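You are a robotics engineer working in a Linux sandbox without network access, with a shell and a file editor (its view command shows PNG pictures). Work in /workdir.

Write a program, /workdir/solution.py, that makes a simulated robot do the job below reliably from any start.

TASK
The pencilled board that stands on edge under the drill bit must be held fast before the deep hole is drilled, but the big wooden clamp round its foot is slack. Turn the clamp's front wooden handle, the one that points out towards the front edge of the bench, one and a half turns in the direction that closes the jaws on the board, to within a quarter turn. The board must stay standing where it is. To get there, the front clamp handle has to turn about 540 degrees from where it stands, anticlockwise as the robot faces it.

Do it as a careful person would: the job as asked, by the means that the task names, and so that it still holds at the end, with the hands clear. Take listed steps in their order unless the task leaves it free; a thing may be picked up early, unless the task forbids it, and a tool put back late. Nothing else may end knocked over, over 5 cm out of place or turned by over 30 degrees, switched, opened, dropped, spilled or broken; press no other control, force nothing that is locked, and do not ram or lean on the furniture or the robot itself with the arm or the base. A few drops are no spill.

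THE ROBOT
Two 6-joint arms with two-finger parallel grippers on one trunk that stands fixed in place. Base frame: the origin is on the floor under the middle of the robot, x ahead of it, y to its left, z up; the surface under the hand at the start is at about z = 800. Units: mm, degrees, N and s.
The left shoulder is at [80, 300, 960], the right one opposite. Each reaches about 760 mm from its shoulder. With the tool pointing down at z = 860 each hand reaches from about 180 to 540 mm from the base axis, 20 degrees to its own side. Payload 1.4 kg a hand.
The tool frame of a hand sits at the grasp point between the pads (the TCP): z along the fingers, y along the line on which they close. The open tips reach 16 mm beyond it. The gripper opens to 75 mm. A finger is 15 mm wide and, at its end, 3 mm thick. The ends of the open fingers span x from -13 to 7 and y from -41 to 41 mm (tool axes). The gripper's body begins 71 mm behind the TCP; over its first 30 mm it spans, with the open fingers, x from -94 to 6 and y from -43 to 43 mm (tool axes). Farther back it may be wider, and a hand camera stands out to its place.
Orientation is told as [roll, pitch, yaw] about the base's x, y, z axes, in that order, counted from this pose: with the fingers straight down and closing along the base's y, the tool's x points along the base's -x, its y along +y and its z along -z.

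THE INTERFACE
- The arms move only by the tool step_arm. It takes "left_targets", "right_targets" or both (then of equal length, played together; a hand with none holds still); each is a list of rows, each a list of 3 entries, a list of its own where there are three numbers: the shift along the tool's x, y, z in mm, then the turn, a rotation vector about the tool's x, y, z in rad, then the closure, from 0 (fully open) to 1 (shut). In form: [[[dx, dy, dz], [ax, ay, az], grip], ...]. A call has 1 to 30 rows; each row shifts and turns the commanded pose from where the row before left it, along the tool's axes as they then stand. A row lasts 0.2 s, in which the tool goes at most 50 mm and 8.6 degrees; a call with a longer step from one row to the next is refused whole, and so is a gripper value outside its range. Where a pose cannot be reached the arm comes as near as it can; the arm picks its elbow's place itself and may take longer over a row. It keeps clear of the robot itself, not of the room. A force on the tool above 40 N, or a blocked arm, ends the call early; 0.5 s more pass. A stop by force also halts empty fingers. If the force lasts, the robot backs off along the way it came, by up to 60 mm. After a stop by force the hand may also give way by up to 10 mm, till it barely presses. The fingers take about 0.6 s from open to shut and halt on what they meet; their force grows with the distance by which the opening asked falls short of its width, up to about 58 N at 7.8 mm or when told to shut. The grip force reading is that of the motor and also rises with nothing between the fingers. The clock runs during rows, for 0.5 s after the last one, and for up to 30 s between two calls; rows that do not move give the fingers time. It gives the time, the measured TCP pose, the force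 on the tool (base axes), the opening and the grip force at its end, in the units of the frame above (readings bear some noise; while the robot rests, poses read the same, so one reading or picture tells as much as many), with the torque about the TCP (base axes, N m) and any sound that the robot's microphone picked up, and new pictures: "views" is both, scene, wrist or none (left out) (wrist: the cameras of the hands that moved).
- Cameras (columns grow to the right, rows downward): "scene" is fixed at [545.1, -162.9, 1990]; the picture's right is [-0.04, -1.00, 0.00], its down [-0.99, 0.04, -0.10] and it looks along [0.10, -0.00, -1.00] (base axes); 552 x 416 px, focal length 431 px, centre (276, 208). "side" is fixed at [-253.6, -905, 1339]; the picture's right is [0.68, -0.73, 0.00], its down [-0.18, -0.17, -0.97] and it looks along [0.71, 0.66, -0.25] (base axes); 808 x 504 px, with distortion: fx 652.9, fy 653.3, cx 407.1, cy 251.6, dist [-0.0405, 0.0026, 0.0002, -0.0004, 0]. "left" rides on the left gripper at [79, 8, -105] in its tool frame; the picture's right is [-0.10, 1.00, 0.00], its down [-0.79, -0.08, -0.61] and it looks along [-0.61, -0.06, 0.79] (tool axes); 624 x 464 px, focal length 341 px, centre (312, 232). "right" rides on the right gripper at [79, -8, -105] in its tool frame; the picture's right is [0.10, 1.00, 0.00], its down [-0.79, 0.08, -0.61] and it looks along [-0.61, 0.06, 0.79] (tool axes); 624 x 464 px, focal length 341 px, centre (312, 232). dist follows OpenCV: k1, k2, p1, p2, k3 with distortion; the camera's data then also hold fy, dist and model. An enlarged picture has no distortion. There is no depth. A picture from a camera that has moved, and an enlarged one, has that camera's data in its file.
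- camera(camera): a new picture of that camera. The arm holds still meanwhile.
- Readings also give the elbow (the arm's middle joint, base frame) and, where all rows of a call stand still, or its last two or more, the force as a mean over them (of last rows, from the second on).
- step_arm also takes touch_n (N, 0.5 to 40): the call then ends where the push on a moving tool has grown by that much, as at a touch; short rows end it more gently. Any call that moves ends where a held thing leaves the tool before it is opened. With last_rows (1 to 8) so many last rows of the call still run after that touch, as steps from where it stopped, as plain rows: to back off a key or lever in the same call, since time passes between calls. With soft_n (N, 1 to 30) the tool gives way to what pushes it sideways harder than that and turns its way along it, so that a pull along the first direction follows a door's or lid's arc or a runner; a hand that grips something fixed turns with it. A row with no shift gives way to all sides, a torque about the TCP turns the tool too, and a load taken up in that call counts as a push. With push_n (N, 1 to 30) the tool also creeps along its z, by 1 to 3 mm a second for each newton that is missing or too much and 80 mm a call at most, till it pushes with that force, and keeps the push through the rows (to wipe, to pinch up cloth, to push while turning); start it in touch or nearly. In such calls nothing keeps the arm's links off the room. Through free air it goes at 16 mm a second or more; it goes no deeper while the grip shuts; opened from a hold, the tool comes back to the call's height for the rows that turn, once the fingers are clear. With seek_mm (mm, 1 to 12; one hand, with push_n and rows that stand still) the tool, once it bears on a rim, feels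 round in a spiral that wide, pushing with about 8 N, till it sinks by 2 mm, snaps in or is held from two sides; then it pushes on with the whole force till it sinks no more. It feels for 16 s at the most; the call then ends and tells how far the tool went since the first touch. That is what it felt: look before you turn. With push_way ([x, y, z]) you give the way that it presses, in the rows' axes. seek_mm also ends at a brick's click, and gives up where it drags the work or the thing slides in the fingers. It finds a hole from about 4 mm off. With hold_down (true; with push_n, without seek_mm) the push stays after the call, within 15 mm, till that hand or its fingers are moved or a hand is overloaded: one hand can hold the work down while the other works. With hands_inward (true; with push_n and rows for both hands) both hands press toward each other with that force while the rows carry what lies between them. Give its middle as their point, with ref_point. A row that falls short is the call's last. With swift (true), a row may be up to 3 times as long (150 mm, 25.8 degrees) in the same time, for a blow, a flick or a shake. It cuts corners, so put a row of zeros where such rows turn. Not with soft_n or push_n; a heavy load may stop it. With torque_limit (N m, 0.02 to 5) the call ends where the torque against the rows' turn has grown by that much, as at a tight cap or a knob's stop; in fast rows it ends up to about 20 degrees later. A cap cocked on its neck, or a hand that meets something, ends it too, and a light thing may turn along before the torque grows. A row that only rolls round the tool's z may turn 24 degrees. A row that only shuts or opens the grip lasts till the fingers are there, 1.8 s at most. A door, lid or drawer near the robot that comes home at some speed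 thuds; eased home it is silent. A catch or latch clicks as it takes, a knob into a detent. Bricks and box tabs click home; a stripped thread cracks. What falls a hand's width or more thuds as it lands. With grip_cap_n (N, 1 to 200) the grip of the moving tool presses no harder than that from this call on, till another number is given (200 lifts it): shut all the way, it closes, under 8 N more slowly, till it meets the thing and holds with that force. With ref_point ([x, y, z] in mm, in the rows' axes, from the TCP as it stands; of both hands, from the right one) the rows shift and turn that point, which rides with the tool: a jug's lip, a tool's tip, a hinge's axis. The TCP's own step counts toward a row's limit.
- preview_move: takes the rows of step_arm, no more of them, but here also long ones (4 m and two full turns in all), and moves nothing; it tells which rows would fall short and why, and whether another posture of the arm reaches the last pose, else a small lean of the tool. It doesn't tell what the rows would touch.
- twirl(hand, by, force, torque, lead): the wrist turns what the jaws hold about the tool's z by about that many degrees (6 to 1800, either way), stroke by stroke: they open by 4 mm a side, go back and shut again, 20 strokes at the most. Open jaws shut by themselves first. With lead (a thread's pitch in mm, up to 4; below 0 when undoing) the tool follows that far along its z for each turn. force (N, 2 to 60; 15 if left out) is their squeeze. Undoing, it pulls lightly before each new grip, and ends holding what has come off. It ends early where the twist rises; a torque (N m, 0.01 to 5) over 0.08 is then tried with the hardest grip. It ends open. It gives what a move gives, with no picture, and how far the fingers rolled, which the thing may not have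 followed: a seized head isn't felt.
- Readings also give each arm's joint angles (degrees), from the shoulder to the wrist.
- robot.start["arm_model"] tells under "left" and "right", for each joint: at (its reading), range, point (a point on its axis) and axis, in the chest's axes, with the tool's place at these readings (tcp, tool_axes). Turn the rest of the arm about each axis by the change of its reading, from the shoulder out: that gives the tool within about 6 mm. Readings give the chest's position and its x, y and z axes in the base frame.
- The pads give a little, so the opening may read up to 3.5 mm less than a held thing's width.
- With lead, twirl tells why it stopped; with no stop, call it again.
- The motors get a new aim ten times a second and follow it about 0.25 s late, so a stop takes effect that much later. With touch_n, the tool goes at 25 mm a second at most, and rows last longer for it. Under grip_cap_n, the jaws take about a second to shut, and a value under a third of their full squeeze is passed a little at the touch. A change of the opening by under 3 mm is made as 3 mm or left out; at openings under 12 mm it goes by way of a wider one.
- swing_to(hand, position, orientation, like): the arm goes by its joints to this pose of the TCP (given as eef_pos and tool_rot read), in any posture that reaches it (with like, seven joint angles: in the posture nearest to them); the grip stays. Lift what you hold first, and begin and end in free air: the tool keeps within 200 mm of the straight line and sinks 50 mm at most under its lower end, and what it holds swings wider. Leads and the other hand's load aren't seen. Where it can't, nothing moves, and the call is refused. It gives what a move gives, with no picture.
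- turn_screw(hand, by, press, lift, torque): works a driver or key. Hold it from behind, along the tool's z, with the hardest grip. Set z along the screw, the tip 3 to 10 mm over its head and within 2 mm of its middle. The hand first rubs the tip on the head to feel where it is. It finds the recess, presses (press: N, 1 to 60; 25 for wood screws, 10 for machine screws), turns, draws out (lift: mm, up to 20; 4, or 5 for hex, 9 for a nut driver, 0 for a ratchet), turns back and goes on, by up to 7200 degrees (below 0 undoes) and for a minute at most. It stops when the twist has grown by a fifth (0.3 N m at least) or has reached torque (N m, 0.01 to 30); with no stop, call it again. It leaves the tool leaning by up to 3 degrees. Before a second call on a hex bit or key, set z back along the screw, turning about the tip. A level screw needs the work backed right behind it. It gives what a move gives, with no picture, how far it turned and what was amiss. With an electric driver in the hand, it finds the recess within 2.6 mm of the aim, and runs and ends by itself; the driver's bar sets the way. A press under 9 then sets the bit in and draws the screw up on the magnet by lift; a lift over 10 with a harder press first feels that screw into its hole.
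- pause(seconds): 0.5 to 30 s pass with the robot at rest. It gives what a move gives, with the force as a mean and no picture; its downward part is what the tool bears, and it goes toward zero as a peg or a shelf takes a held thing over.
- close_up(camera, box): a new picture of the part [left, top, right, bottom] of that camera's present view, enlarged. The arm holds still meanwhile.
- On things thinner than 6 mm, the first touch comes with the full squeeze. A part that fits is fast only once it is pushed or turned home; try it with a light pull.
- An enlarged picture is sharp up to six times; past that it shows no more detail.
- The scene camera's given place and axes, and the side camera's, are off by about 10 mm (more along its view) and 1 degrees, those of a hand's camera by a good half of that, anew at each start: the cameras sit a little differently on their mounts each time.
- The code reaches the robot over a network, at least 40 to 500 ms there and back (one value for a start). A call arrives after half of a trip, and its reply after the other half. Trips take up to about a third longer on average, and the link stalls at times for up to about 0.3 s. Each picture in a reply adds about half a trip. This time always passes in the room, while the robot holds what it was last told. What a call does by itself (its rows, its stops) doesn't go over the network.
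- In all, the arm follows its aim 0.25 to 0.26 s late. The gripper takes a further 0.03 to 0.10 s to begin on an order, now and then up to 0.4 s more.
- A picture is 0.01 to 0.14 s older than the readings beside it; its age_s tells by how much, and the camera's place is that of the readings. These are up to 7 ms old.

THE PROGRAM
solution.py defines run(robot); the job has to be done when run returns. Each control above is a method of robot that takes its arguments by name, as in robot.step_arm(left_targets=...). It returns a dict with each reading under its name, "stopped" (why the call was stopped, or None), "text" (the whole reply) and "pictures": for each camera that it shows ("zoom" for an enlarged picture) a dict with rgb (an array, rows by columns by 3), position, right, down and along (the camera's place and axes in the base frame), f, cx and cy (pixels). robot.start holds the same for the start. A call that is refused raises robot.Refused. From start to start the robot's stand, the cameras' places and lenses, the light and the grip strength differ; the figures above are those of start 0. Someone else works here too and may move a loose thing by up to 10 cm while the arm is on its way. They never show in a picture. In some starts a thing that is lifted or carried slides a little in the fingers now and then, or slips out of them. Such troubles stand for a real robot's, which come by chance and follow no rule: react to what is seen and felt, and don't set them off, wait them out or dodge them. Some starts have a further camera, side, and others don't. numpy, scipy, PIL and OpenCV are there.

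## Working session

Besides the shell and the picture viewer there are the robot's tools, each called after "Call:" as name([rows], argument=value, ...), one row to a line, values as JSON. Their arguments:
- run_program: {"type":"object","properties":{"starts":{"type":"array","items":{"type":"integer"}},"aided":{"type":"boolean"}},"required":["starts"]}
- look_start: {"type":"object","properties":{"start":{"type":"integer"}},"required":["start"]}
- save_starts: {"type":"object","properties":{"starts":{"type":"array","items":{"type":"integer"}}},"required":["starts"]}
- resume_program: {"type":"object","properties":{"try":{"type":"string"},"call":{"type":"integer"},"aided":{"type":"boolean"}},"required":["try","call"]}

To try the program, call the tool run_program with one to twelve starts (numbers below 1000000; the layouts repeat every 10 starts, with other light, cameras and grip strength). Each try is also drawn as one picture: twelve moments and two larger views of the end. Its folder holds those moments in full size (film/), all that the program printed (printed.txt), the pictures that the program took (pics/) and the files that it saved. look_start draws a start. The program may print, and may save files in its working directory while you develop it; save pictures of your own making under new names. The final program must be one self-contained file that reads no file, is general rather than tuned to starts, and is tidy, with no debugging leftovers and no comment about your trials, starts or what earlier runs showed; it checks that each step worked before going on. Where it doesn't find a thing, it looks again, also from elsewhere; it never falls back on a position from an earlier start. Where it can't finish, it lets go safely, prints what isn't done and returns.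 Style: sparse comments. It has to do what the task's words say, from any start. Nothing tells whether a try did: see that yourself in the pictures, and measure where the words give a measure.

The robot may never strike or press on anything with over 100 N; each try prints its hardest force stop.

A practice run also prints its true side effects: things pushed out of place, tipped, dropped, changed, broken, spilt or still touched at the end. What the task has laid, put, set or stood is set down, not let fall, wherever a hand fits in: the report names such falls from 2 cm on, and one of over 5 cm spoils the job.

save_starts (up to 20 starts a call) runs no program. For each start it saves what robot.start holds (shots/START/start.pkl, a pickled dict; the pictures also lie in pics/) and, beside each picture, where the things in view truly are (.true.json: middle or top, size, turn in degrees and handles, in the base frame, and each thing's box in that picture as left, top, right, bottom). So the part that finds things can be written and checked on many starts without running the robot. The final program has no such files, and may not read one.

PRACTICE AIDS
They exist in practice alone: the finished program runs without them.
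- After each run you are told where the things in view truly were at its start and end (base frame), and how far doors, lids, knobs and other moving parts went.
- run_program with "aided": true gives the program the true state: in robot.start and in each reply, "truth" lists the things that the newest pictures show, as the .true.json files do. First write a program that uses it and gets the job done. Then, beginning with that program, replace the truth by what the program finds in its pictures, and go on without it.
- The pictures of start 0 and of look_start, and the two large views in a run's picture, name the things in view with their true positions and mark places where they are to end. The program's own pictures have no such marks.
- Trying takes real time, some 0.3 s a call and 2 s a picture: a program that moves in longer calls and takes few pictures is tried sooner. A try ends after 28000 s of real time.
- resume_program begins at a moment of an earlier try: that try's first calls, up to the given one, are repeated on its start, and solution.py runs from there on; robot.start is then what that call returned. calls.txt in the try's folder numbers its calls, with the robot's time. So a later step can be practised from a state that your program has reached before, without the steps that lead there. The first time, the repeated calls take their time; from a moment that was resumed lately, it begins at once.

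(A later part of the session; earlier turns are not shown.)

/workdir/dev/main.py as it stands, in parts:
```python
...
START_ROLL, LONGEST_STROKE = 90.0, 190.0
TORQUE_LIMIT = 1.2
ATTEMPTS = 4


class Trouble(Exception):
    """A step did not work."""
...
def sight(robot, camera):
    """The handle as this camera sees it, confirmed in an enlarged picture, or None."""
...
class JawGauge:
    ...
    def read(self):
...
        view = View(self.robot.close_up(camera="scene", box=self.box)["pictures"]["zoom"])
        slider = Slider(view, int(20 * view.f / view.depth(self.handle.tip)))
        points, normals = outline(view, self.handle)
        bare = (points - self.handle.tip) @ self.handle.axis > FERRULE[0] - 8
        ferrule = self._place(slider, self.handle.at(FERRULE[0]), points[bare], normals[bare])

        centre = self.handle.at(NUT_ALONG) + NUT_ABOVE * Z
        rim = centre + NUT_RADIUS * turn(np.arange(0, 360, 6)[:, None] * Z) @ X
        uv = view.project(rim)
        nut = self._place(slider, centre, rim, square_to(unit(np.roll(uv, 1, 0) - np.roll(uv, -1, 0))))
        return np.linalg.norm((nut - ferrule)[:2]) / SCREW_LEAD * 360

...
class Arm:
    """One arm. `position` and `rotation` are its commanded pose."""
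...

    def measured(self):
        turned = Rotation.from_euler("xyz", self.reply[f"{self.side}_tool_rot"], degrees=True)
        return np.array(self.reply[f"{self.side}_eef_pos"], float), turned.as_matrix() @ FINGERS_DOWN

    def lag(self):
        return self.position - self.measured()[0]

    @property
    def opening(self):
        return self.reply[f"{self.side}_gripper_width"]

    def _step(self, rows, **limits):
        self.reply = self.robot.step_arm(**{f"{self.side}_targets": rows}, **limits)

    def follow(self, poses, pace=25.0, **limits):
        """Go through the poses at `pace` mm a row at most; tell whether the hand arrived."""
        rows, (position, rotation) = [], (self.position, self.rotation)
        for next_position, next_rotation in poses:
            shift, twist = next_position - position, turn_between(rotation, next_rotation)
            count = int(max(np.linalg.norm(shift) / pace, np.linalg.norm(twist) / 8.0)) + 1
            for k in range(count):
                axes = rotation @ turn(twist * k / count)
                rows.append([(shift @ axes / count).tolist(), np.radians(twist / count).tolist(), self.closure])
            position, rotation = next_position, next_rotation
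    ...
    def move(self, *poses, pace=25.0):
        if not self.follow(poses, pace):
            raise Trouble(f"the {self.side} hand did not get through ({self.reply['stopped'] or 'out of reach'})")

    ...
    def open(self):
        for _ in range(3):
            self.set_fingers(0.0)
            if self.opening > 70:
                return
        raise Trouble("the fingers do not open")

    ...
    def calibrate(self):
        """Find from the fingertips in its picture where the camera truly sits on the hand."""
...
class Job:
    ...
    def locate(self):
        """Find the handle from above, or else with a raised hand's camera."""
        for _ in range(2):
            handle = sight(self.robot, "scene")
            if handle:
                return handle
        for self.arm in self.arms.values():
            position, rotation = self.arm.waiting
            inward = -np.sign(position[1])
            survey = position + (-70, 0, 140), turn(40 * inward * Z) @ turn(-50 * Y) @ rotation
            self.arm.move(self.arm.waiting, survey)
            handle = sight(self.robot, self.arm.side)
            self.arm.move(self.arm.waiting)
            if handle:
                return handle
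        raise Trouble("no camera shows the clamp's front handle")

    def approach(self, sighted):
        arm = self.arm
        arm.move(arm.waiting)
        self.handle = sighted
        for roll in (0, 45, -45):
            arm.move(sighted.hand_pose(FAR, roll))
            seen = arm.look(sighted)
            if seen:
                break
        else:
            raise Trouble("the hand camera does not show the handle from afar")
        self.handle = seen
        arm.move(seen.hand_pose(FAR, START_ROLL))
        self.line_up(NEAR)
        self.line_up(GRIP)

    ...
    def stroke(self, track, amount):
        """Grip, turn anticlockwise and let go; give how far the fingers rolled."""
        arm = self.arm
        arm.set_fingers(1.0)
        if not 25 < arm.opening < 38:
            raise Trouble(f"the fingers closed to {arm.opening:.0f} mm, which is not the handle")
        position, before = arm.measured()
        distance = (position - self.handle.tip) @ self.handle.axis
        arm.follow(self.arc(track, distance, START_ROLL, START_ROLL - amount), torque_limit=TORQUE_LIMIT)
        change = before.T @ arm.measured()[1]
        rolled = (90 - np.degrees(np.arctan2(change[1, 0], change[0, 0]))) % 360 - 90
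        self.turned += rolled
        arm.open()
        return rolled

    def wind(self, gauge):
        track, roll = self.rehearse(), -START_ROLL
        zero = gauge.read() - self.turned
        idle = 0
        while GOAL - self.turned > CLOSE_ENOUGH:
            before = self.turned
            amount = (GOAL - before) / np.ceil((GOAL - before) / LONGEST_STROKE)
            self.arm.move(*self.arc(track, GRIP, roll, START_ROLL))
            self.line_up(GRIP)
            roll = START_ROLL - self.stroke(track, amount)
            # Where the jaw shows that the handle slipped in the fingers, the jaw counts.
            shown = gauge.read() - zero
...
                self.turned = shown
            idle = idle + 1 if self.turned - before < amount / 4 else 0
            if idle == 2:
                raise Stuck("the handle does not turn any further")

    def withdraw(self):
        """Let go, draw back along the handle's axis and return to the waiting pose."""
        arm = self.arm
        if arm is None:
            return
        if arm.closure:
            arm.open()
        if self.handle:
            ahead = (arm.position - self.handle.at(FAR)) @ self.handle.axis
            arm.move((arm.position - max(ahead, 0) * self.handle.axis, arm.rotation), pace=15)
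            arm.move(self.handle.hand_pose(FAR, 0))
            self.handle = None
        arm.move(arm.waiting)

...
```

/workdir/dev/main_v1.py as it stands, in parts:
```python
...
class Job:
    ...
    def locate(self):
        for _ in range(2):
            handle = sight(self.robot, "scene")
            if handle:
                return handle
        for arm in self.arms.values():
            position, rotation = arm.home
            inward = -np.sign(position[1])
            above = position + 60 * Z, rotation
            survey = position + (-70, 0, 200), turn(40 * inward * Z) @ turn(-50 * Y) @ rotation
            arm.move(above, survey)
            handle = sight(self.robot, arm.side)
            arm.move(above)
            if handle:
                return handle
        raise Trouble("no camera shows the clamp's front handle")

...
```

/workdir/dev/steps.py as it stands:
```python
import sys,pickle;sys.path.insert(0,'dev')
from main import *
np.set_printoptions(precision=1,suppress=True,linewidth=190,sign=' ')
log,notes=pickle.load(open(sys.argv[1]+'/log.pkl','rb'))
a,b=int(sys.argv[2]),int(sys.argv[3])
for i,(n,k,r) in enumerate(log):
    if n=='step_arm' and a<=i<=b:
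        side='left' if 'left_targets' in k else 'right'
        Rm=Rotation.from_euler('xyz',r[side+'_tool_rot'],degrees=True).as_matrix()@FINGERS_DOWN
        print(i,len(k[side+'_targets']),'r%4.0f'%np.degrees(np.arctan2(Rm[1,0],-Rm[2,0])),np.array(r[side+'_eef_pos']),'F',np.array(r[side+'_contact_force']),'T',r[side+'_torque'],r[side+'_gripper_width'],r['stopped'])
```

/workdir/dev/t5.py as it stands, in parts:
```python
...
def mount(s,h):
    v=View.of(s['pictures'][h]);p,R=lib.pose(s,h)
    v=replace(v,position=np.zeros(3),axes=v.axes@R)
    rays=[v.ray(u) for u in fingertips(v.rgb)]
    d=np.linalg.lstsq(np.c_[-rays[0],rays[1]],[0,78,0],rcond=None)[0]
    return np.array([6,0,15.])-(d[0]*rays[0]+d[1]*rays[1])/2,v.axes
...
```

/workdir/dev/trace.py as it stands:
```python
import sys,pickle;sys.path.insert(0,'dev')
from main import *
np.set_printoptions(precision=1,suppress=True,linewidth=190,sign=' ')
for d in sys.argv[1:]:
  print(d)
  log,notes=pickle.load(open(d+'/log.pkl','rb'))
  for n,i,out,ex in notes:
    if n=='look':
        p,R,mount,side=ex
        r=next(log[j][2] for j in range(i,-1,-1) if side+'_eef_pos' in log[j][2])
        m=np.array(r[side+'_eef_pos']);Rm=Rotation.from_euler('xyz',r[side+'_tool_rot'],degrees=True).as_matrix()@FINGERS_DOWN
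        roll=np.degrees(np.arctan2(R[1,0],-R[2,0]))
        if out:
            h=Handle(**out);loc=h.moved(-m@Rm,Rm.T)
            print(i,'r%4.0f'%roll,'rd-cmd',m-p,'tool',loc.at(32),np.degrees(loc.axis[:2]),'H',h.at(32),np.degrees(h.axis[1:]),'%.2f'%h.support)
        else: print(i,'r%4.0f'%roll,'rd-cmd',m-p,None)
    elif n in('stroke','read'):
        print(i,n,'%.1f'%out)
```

```bash
cd /workdir && python dev/trace.py runs/011_start23 | cut -c1-140; python dev/trace.py runs/011_start24 | cut -c1-140 | sed -n '14,30p'; python dev/steps.py runs/011_start23 40 56
```

```text
runs/011_start23
8 r  -0 rd-cmd [ 1.3 -0.   4.9] None
11 r  45 rd-cmd [ 1.3  1.8  0.3] None
14 r -45 rd-cmd [-0.5 -1.9 -0.8] None
24 r  -0 rd-cmd [ 0.6 -0.4 -2.4] tool [ -2.8   6.2 137.9] [ 1.7  0.7] H [  596.2     4.8  1028.1] [ 0.4 -2.1] 0.64
28 r  90 rd-cmd [-2.3 -1.   2.1] tool [-0.8 -2.3 77.5] [ 0.3 -0.6] H [  596.5     3.9  1025.4] [ 0.6 -2.5] 0.67
31 r  90 rd-cmd [-2.   0.6  2.6] tool [-3.3  5.   1.3] [ 0.9 -0.4] H [  597.8     0.5  1029.3] [ 1.2 -2.6] 0.67
33 r  45 rd-cmd [  1.2  -1.2 -10.8] tool [-7.1 11.  -4.5] [-0.7  0.4] H [  595.3     2.   1031.6] [ 1.  -2.7] 0.65
35 r  -0 rd-cmd [ 0.3 -2.5  3.8] tool [ 3.5  1.2  1. ] [-0.4 -0.2] H [  596.4     0.7  1031.9] [ 0.7 -1.9] 0.69
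37 r -45 rd-cmd [ 0.6 -2.4  2.8] tool [-1.8  3.6 -1.3] [-0.4 -0.6] H [  595.7     2.1  1033.5] [ 0.5 -1.2] 0.66
39 r -90 rd-cmd [ 1.  -2.3  6.2] tool [-3.5  6.5 -0.3] [-1.1  0.9] H [  596.3     3.3  1033.3] [ 1.6 -1.9] 0.68
40 read 7014.1
44 r  90 rd-cmd [ 0.1  2.1  6.6] tool [-1.  -0.4 -0.3] [-0.3 -0.3] H [  597.4     0.5  1028.8] [ 1.  -2.6] 0.70
47 stroke 6.9
48 read 7021.9
52 r  90 rd-cmd [-0.6  2.   7.3] tool [ 0.3 -2.7  0.3] [-0.4 -0.4] H [  597.1     1.5  1028.7] [ 0.8 -2.6] 0.68
57 stroke 176.7
58 read 7078.2
59 read 7077.9
63 r  90 rd-cmd [-1.8  2.7  7.7] tool [-1.1  0.6  0.8] [ 0.1 -0.4] H [  597.8     1.2  1029.3] [ 0.9 -2.6] 0.69
66 stroke 158.0
67 read 7239.8
71 r  90 rd-cmd [-1.6  2.   7.2] None
81 r  -0 rd-cmd [-2.6 -2.  -1.3] tool [ -2.2   8.  140.4] [ 2.   0.6] H [  595.6     5.2  1028. ] [ 0.2 -2.3] 0.66
85 r  90 rd-cmd [-3.8  0.8  0.9] tool [-1.6  0.3 76.6] [ 0.6 -0.3] H [  596.8     3.8  1025.4] [ 0.9 -2.6] 0.68
88 r  90 rd-cmd [-5.4  0.7  1.9] tool [-3.7  6.8  0.7] [ 0.4 -0.1] H [  597.2     0.9  1029. ] [ 1.  -2.6] 0.66
91 r  90 rd-cmd [-1.2  1.8 -4.9] tool [ 1.6 -0.3 -1.1] [-0.1  0.2] H [  596.6     0.6  1029.7] [ 0.9 -2.6] 0.69
93 r  45 rd-cmd [-0.4 -0.6 -7. ] tool [-4.6  7.6 -1.8] [-0.4  0.2] H [  594.8     2.   1031.4] [ 0.8 -2.7] 0.68
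95 r  -0 rd-cmd [-1.2 -2.   4.3] tool [ 4.   2.   1.8] [-0.7 -0.1] H [  595.2     2.2  1031.6] [ 0.8 -1.9] 0.70
97 r -45 rd-cmd [-0.5 -2.8  2. ] tool [-1.6  2.4  0.2] [-0.6 -0.9] H [  594.8     2.3  1033. ] [ 0.5 -1. ] 0.65
99 r -90 rd-cmd [ 0.1 -1.2  5.4] tool [-2.6  4.7  0.7] [-1.3  0.5] H [  595.5     3.8  1033.7] [ 1.6 -1.5] 0.70
100 read 7242.8
104 r  90 rd-cmd [-1.6  1.3  7. ] tool [ 1.2  1.4  0.3] [-0.  -0.4] H [  596.7     0.8  1028.9] [ 1.  -2.7] 0.70
107 stroke 158.4
108 read 7404.3
112 r  90 rd-cmd [-1.5  2.3  7.5] tool [ 0.7  1.9 -0.2] [-0.2 -0.3] H [  596.7     1.4  1028.9] [ 1.  -2.7] 0.71
115 stroke 159.0
116 read 7563.2
47 stroke 4.5
48 read 6994.9
52 r  90 rd-cmd [-0.   2.   3.8] tool [-0.1 -1.4 -0.1] [-0.1 -0.5] H [ 620.4  -48.4 1060.7] [-1.5  3.2] 0.70
57 stroke 178.0
58 read 7048.8
59 read 7048.5
63 r  90 rd-cmd [-1.3  1.4  7. ] tool [-1.9  0.5  0.7] [ 0.6 -0.8] H [ 620.1  -50.3 1060.5] [-1.   3.1] 0.70
66 stroke 159.7
67 read 7208.0
71 r  90 rd-cmd [-0.6  1.4  6.5] None
81 r   0 rd-cmd [ 1.8  0.   2.5] tool [-25.   -1.  129.5] [-1.8 -1.5] H [ 615.9  -50.2 1061. ] [-1.3  2. ] 0.68
85 r  90 rd-cmd [-2.1 -1.2  1. ] tool [-1.8  5.5 81.2] [ 0.5  0.6] H [ 620.5  -52.  1063.3] [-1.   2.7] 0.70
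88 r  90 rd-cmd [-2.8 -1.2  1.1] tool [ 2.6  0.5 -0.2] [ 0.1  0.4] H [ 620.4  -50.2 1060.5] [-1.1  3.2] 0.72
90 r  45 rd-cmd [  1.2  -0.9 -10.6] tool [-5.5 11.9 -1.3] [ 0.1  0.5] H [ 619.8  -46.7 1062.2] [-0.7  3.1] 0.60
92 r  -0 rd-cmd [-1.4 -1.7  6. ] tool [ 9.1  2.9  0.9] [ 1.4 -0.3] H [ 620.   -45.3 1059.3] [-0.8  2.8] 0.64
94 r -45 rd-cmd [-1.3 -1.9  3.6] tool [ 1.8  4.7 -1.3] [ 1.  -0.6] H [ 617.6  -45.1 1058.3] [-1.7  2.6] 0.72
96 r -90 rd-cmd [-0.7 -1.9  5.7] tool [-0.9  6.1 -1.6] [-0.2  0.4] H [ 615.6  -46.  1057.9] [-1.6  2.5] 0.58
41 25 r  90 [  598.      1.7  1036.2] F [-0.3  0.   2.4] T [-0.09, 0.1, -0.04] 74.9 None
42 1 r  90 [  598.      1.6  1036.1] F [ 0.1  0.4  1.2] T [-0.05, 0.05, -0.02] 74.9 None
43 1 r  90 [  597.7     1.5  1029.2] F [ 0.1  0.9  3. ] T [-0.12, 0.12, -0.05] 74.9 None
45 2 r  90 [  597.8     1.2  1028.3] F [ 0.1  0.3  2.7] T [-0.14, 0.59, -0.06] 31.0 None
46 25 r  83 [  597.      2.8  1028.8] F [ 0.7  1.   0.2] T [-0.09, -0.57, 0.12] 31.0 stopped in row 3 (right hand): the torque grew by the amount asked; the commanded pose is now the measured one
47 2 r  84 [  597.2     2.6  1029.5] F [ 1.  -0.7  0.1] T [-0.05, 0.05, -0.01] 74.6 None
49 1 r  91 [  597.4     1.7  1033.6] F [ 2.3  2.2  1.8] T [-0.05, 0.06, 0.03] 74.6 None
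50 1 r  91 [  597.4     1.7  1033.6] F [ 1.4  2.1  1.1] T [-0.05, 0.03, 0.0] 74.6 None
51 1 r  91 [  596.9     1.2  1031.4] F [-1.1 -0.6  2.8] T [-0.09, 0.1, 0.02] 74.6 None
53 2 r  91 [  596.5     0.1  1028.3] F [-1.2 -0.1  3.2] T [-0.11, 0.41, -0.05] 31.0 None
54 8 r  32 [  594.4     1.4  1031. ] F [-1.7 -3.7 -2.3] T [0.14, -0.31, 0.26] 31.0 None
55 2 r  32 [  593.9     1.   1031.3] F [-0.5 -2.7 -1.7] T [0.04, 0.01, 0.11] 74.9 None
56 16 r -86 [  595.1     3.7  1035.6] F [ 4.4  3.7  1.4] T [-0.01, 0.11, -0.03] 74.9 None
```

View /workdir/runs/011_start24/film.png

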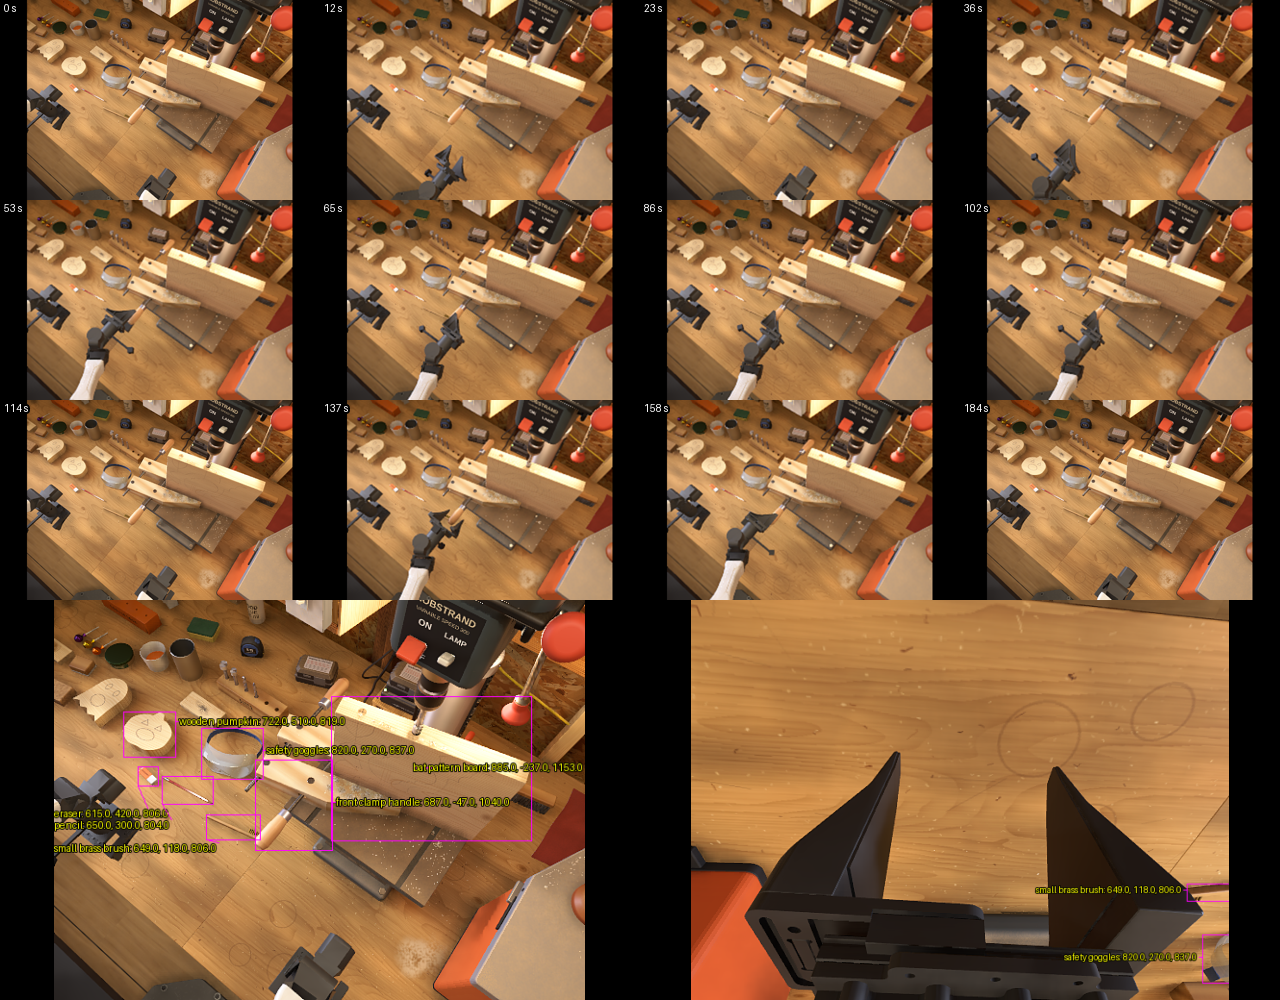

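```bash
cd /workdir && python - <<'E'
s=open('dev/main.py').read()
def rep(a,b):
    global s
    assert s.count(a)==1,a
    s=s.replace(a,b)
rep('''        """The screw's position in degrees from an arbitrary zero, or NaN where it cannot be seen."""
        view =''','''        """The screw's position in degrees from an arbitrary zero, or NaN where two looks do not show it."""
        position = self._measure()
        return self._measure() if np.isnan(position) else position

    def _measure(self):
        view =''')
rep('''    def _step(self, rows, **limits):''','''    @property
    def is_open(self):
        return self.opening > 70

    @property
    def holds_handle(self):
        return 25 < self.opening < 38

    def _step(self, rows, **limits):''')
rep("            if self.opening > 70:\n","            if self.is_open:\n")
rep('''        for self.arm in self.arms.values():
            position, rotation = self.arm.waiting
''','''        for arm in self.arms.values():
            self.arm = arm
            position, rotation = arm.waiting
''')
rep('''            self.arm.move(self.arm.waiting, survey)
            handle = sight(self.robot, self.arm.side)
            self.arm.move(self.arm.waiting)
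''','''            arm.move(arm.waiting, survey)
            handle = sight(self.robot, arm.side)
            arm.move(arm.waiting)
''')
rep("        if not 25 < arm.opening < 38:\n","        if not arm.holds_handle:\n")
rep("        self.turned += rolled\n","        if arm.holds_handle:\n            self.turned += rolled\n")
rep('''            roll = START_ROLL - self.stroke(track, amount)
            # Where the jaw shows that the handle slipped in the fingers, the jaw counts.
            shown = gauge.read() - zero
            if before - 30 < shown < self.turned - 40 and abs(gauge.read() - zero - shown) < 15:
                self.turned = shown
''','''            rolled = self.stroke(track, amount)
            roll = START_ROLL - rolled
            # Where the jaw's travel clearly differs from the count, as after a slip, the jaw is believed.
            shown = gauge.read() - zero
            possible = -GAUGE_ERROR < shown - before < rolled + GAUGE_ERROR
            if possible and abs(shown - self.turned) > GAUGE_ERROR and abs(gauge.read() - zero - shown) < 15:
                self.turned = shown
''')
rep("        if arm.closure:\n            arm.open()\n","        if arm.closure or not arm.is_open:\n            arm.open()\n")
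rep("TORQUE_LIMIT = 1.2\n","TORQUE_LIMIT = 1.2\nGAUGE_ERROR = 40.0\n")
rep('''    def wind(self, gauge):
''','''    def wind(self, gauge):
        """Turn the handle stroke by stroke till the goal is reached."""
''')
rep('''    def approach(self, sighted):
''','''    def approach(self, sighted):
        """Bring the open fingers round the handle along its axis, looking again as they come closer."""
''')
open('dev/main.py','w').write(s)
E
for d in runs/010_start*; do python dev/trace.py $d | awk '/read/{printf "%s ",$3} END{print ""}'; done
cat > dev/t9.py <<'E'
import sys,pickle,glob;sys.path.insert(0,'dev')
from main import *
np.set_printoptions(precision=1,suppress=True)
class R:
    def __init__(s,st): s.start=st;s.n=0
    def step_arm(s,**k):
        s.n+=1
        if s.n>1: raise Trouble('first pose failed')
        return s.start
    def camera(s,camera): return s.start
bad=[];P=[]
for d in sorted(glob.glob('shots/*/start.pkl')):
    st=pickle.load(open(d,'rb'))
    for side in('left','right'):
        a=Arm(R(st),side)
        try: a.calibrate();P.append(a.mount[0]-np.array([79,8 if side=='left' else -8,-105]))
        except Trouble as e: bad.append((d,side))
P=np.array(P);print(len(P),bad,P.mean(0),P.std(0),np.linalg.norm(P,axis=1).max())
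E
python dev/t9.py; awk 'length>120' dev/main.py; python -m pyflakes dev/main.py 2>&1 | head
```

```text
nan nan nan nan 
nan nan nan nan 
nan nan nan nan 
120 [] [-0.2  0.4  1.1] [5.5 3.6 6.2] 23.385264526802406
python3.13: No module named pyflakes
```

```bash
cd /workdir && cp dev/main.py solution.py && python -c "import solution" && sed -n '1,45p;308,360p' solution.py
```

```text
"""Close the handscrew clamp on the board by one and a half turns of its front handle."""
from dataclasses import dataclass, replace
from itertools import product, repeat

import cv2
import numpy as np
from scipy.interpolate import interp1d
from scipy.optimize import least_squares
from scipy.spatial.transform import Rotation

X, Y, Z = np.eye(3)

# Lengths are in mm, angles in degrees.
GOAL, CLOSE_ENOUGH, TOLERANCE = 540.0, 25.0, 90.0

# The handle as (distance from its tip, radius); wood up to the steel ferrule, then the screw.
PROFILE = np.array([(0, 0), (0, 10), (1.2, 11.8), (11.6, 17), (50, 17), (82, 14), (99.4, 14), (102, 8), (102, 0)])
FERRULE = (82.0, 99.4)
MIDDLE = 50.0
SCREW_RADIUS, SCREW_FREE_TO, SCREW_LEAD = 4.5, 135.0, 5.0
# The round hole of the nut in the jaw's top: along the handle's axis, above it, and its radius.
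NUT_ALONG, NUT_ABOVE, NUT_RADIUS = 180.0, 22.0, 8.1

WORKSPACE = np.array([(380, -450, 860), (780, 450, 1220)])
FINGERS_DOWN = np.diag([-1.0, 1.0, -1.0])
FINGERTIPS_MIDDLE = np.array([6.0, 0.0, 15.0])

# Places of the grasp point on the handle's axis, counted from its tip.
FAR, NEAR, GRIP = -120.0, -45.0, 32.0
# A roll of the hand that falls is anticlockwise as the robot faces the handle.
START_ROLL, LONGEST_STROKE = 90.0, 190.0
TORQUE_LIMIT = 1.2
GAUGE_ERROR = 40.0
ATTEMPTS = 4


class Trouble(Exception):
    """A step did not work."""


class Stuck(Trouble):
    """Another attempt would only force the handle."""


def unit(v):
    return None


class JawGauge:
    """Tells the handle's turn from how far the screw has driven the jaw away from the ferrule."""

    def __init__(self, robot, handle):
        self.robot, self.handle = robot, handle
        self.box = View(robot.start["pictures"]["scene"]).box(handle.at(138), 80)

    def read(self):
        """The screw's position in degrees from an arbitrary zero, or NaN where two looks do not show it."""
        position = self._measure()
        return self._measure() if np.isnan(position) else position

    def _measure(self):
        view = View(self.robot.close_up(camera="scene", box=self.box)["pictures"]["zoom"])
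        slider = Slider(view, int(20 * view.f / view.depth(self.handle.tip)))
        points, normals = outline(view, self.handle)
        bare = (points - self.handle.tip) @ self.handle.axis > FERRULE[0] - 8
        ferrule = self._place(slider, self.handle.at(FERRULE[0]), points[bare], normals[bare])

        centre = self.handle.at(NUT_ALONG) + NUT_ABOVE * Z
        rim = centre + NUT_RADIUS * turn(np.arange(0, 360, 6)[:, None] * Z) @ X
        uv = view.project(rim)
        nut = self._place(slider, centre, rim, square_to(unit(np.roll(uv, 1, 0) - np.roll(uv, -1, 0))))
        return np.linalg.norm((nut - ferrule)[:2]) / SCREW_LEAD * 360

    @staticmethod
    def _place(slider, anchor, points, normals):
        """Where the anchor lies once these edge points are shifted, at their height, onto the picture."""
        view, uv = slider.view, slider.view.project(points)
        shift, _ = slider.best(slider.edges(uv, normals))
        for reach in (3, 2, 2):
            targets, weights = view.edges_near(uv + shift, normals, reach)

            def misses(x):
                return np.sum((uv + x - targets) * normals, axis=1)

            shift = least_squares(lambda x: np.sqrt(weights) * softened(misses(x), 0.6), shift).x
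        if agreement(misses(shift), weights) < 0.45:
            return np.full(3, np.nan)
        ray = view.point(view.project(anchor) + shift, 1.0) - view.position
        return view.position + ray * (anchor[2] - view.position[2]) / ray[2]


def fingertips(rgb):
    """The topmost corners of the two dark fingers in a hand camera's picture."""
    red = cv2.GaussianBlur(rgb[..., 0].astype(np.float32), (0, 0), 1.0)
    height, width = red.shape
    ground = np.median(red[height // 4:height // 2, width // 4:-width // 4])
    dark = cv2.morphologyEx((red < 0.62 * ground).astype(np.uint8), cv2.MORPH_OPEN, np.ones((3, 3)))
    dark[-10:] = 1
```

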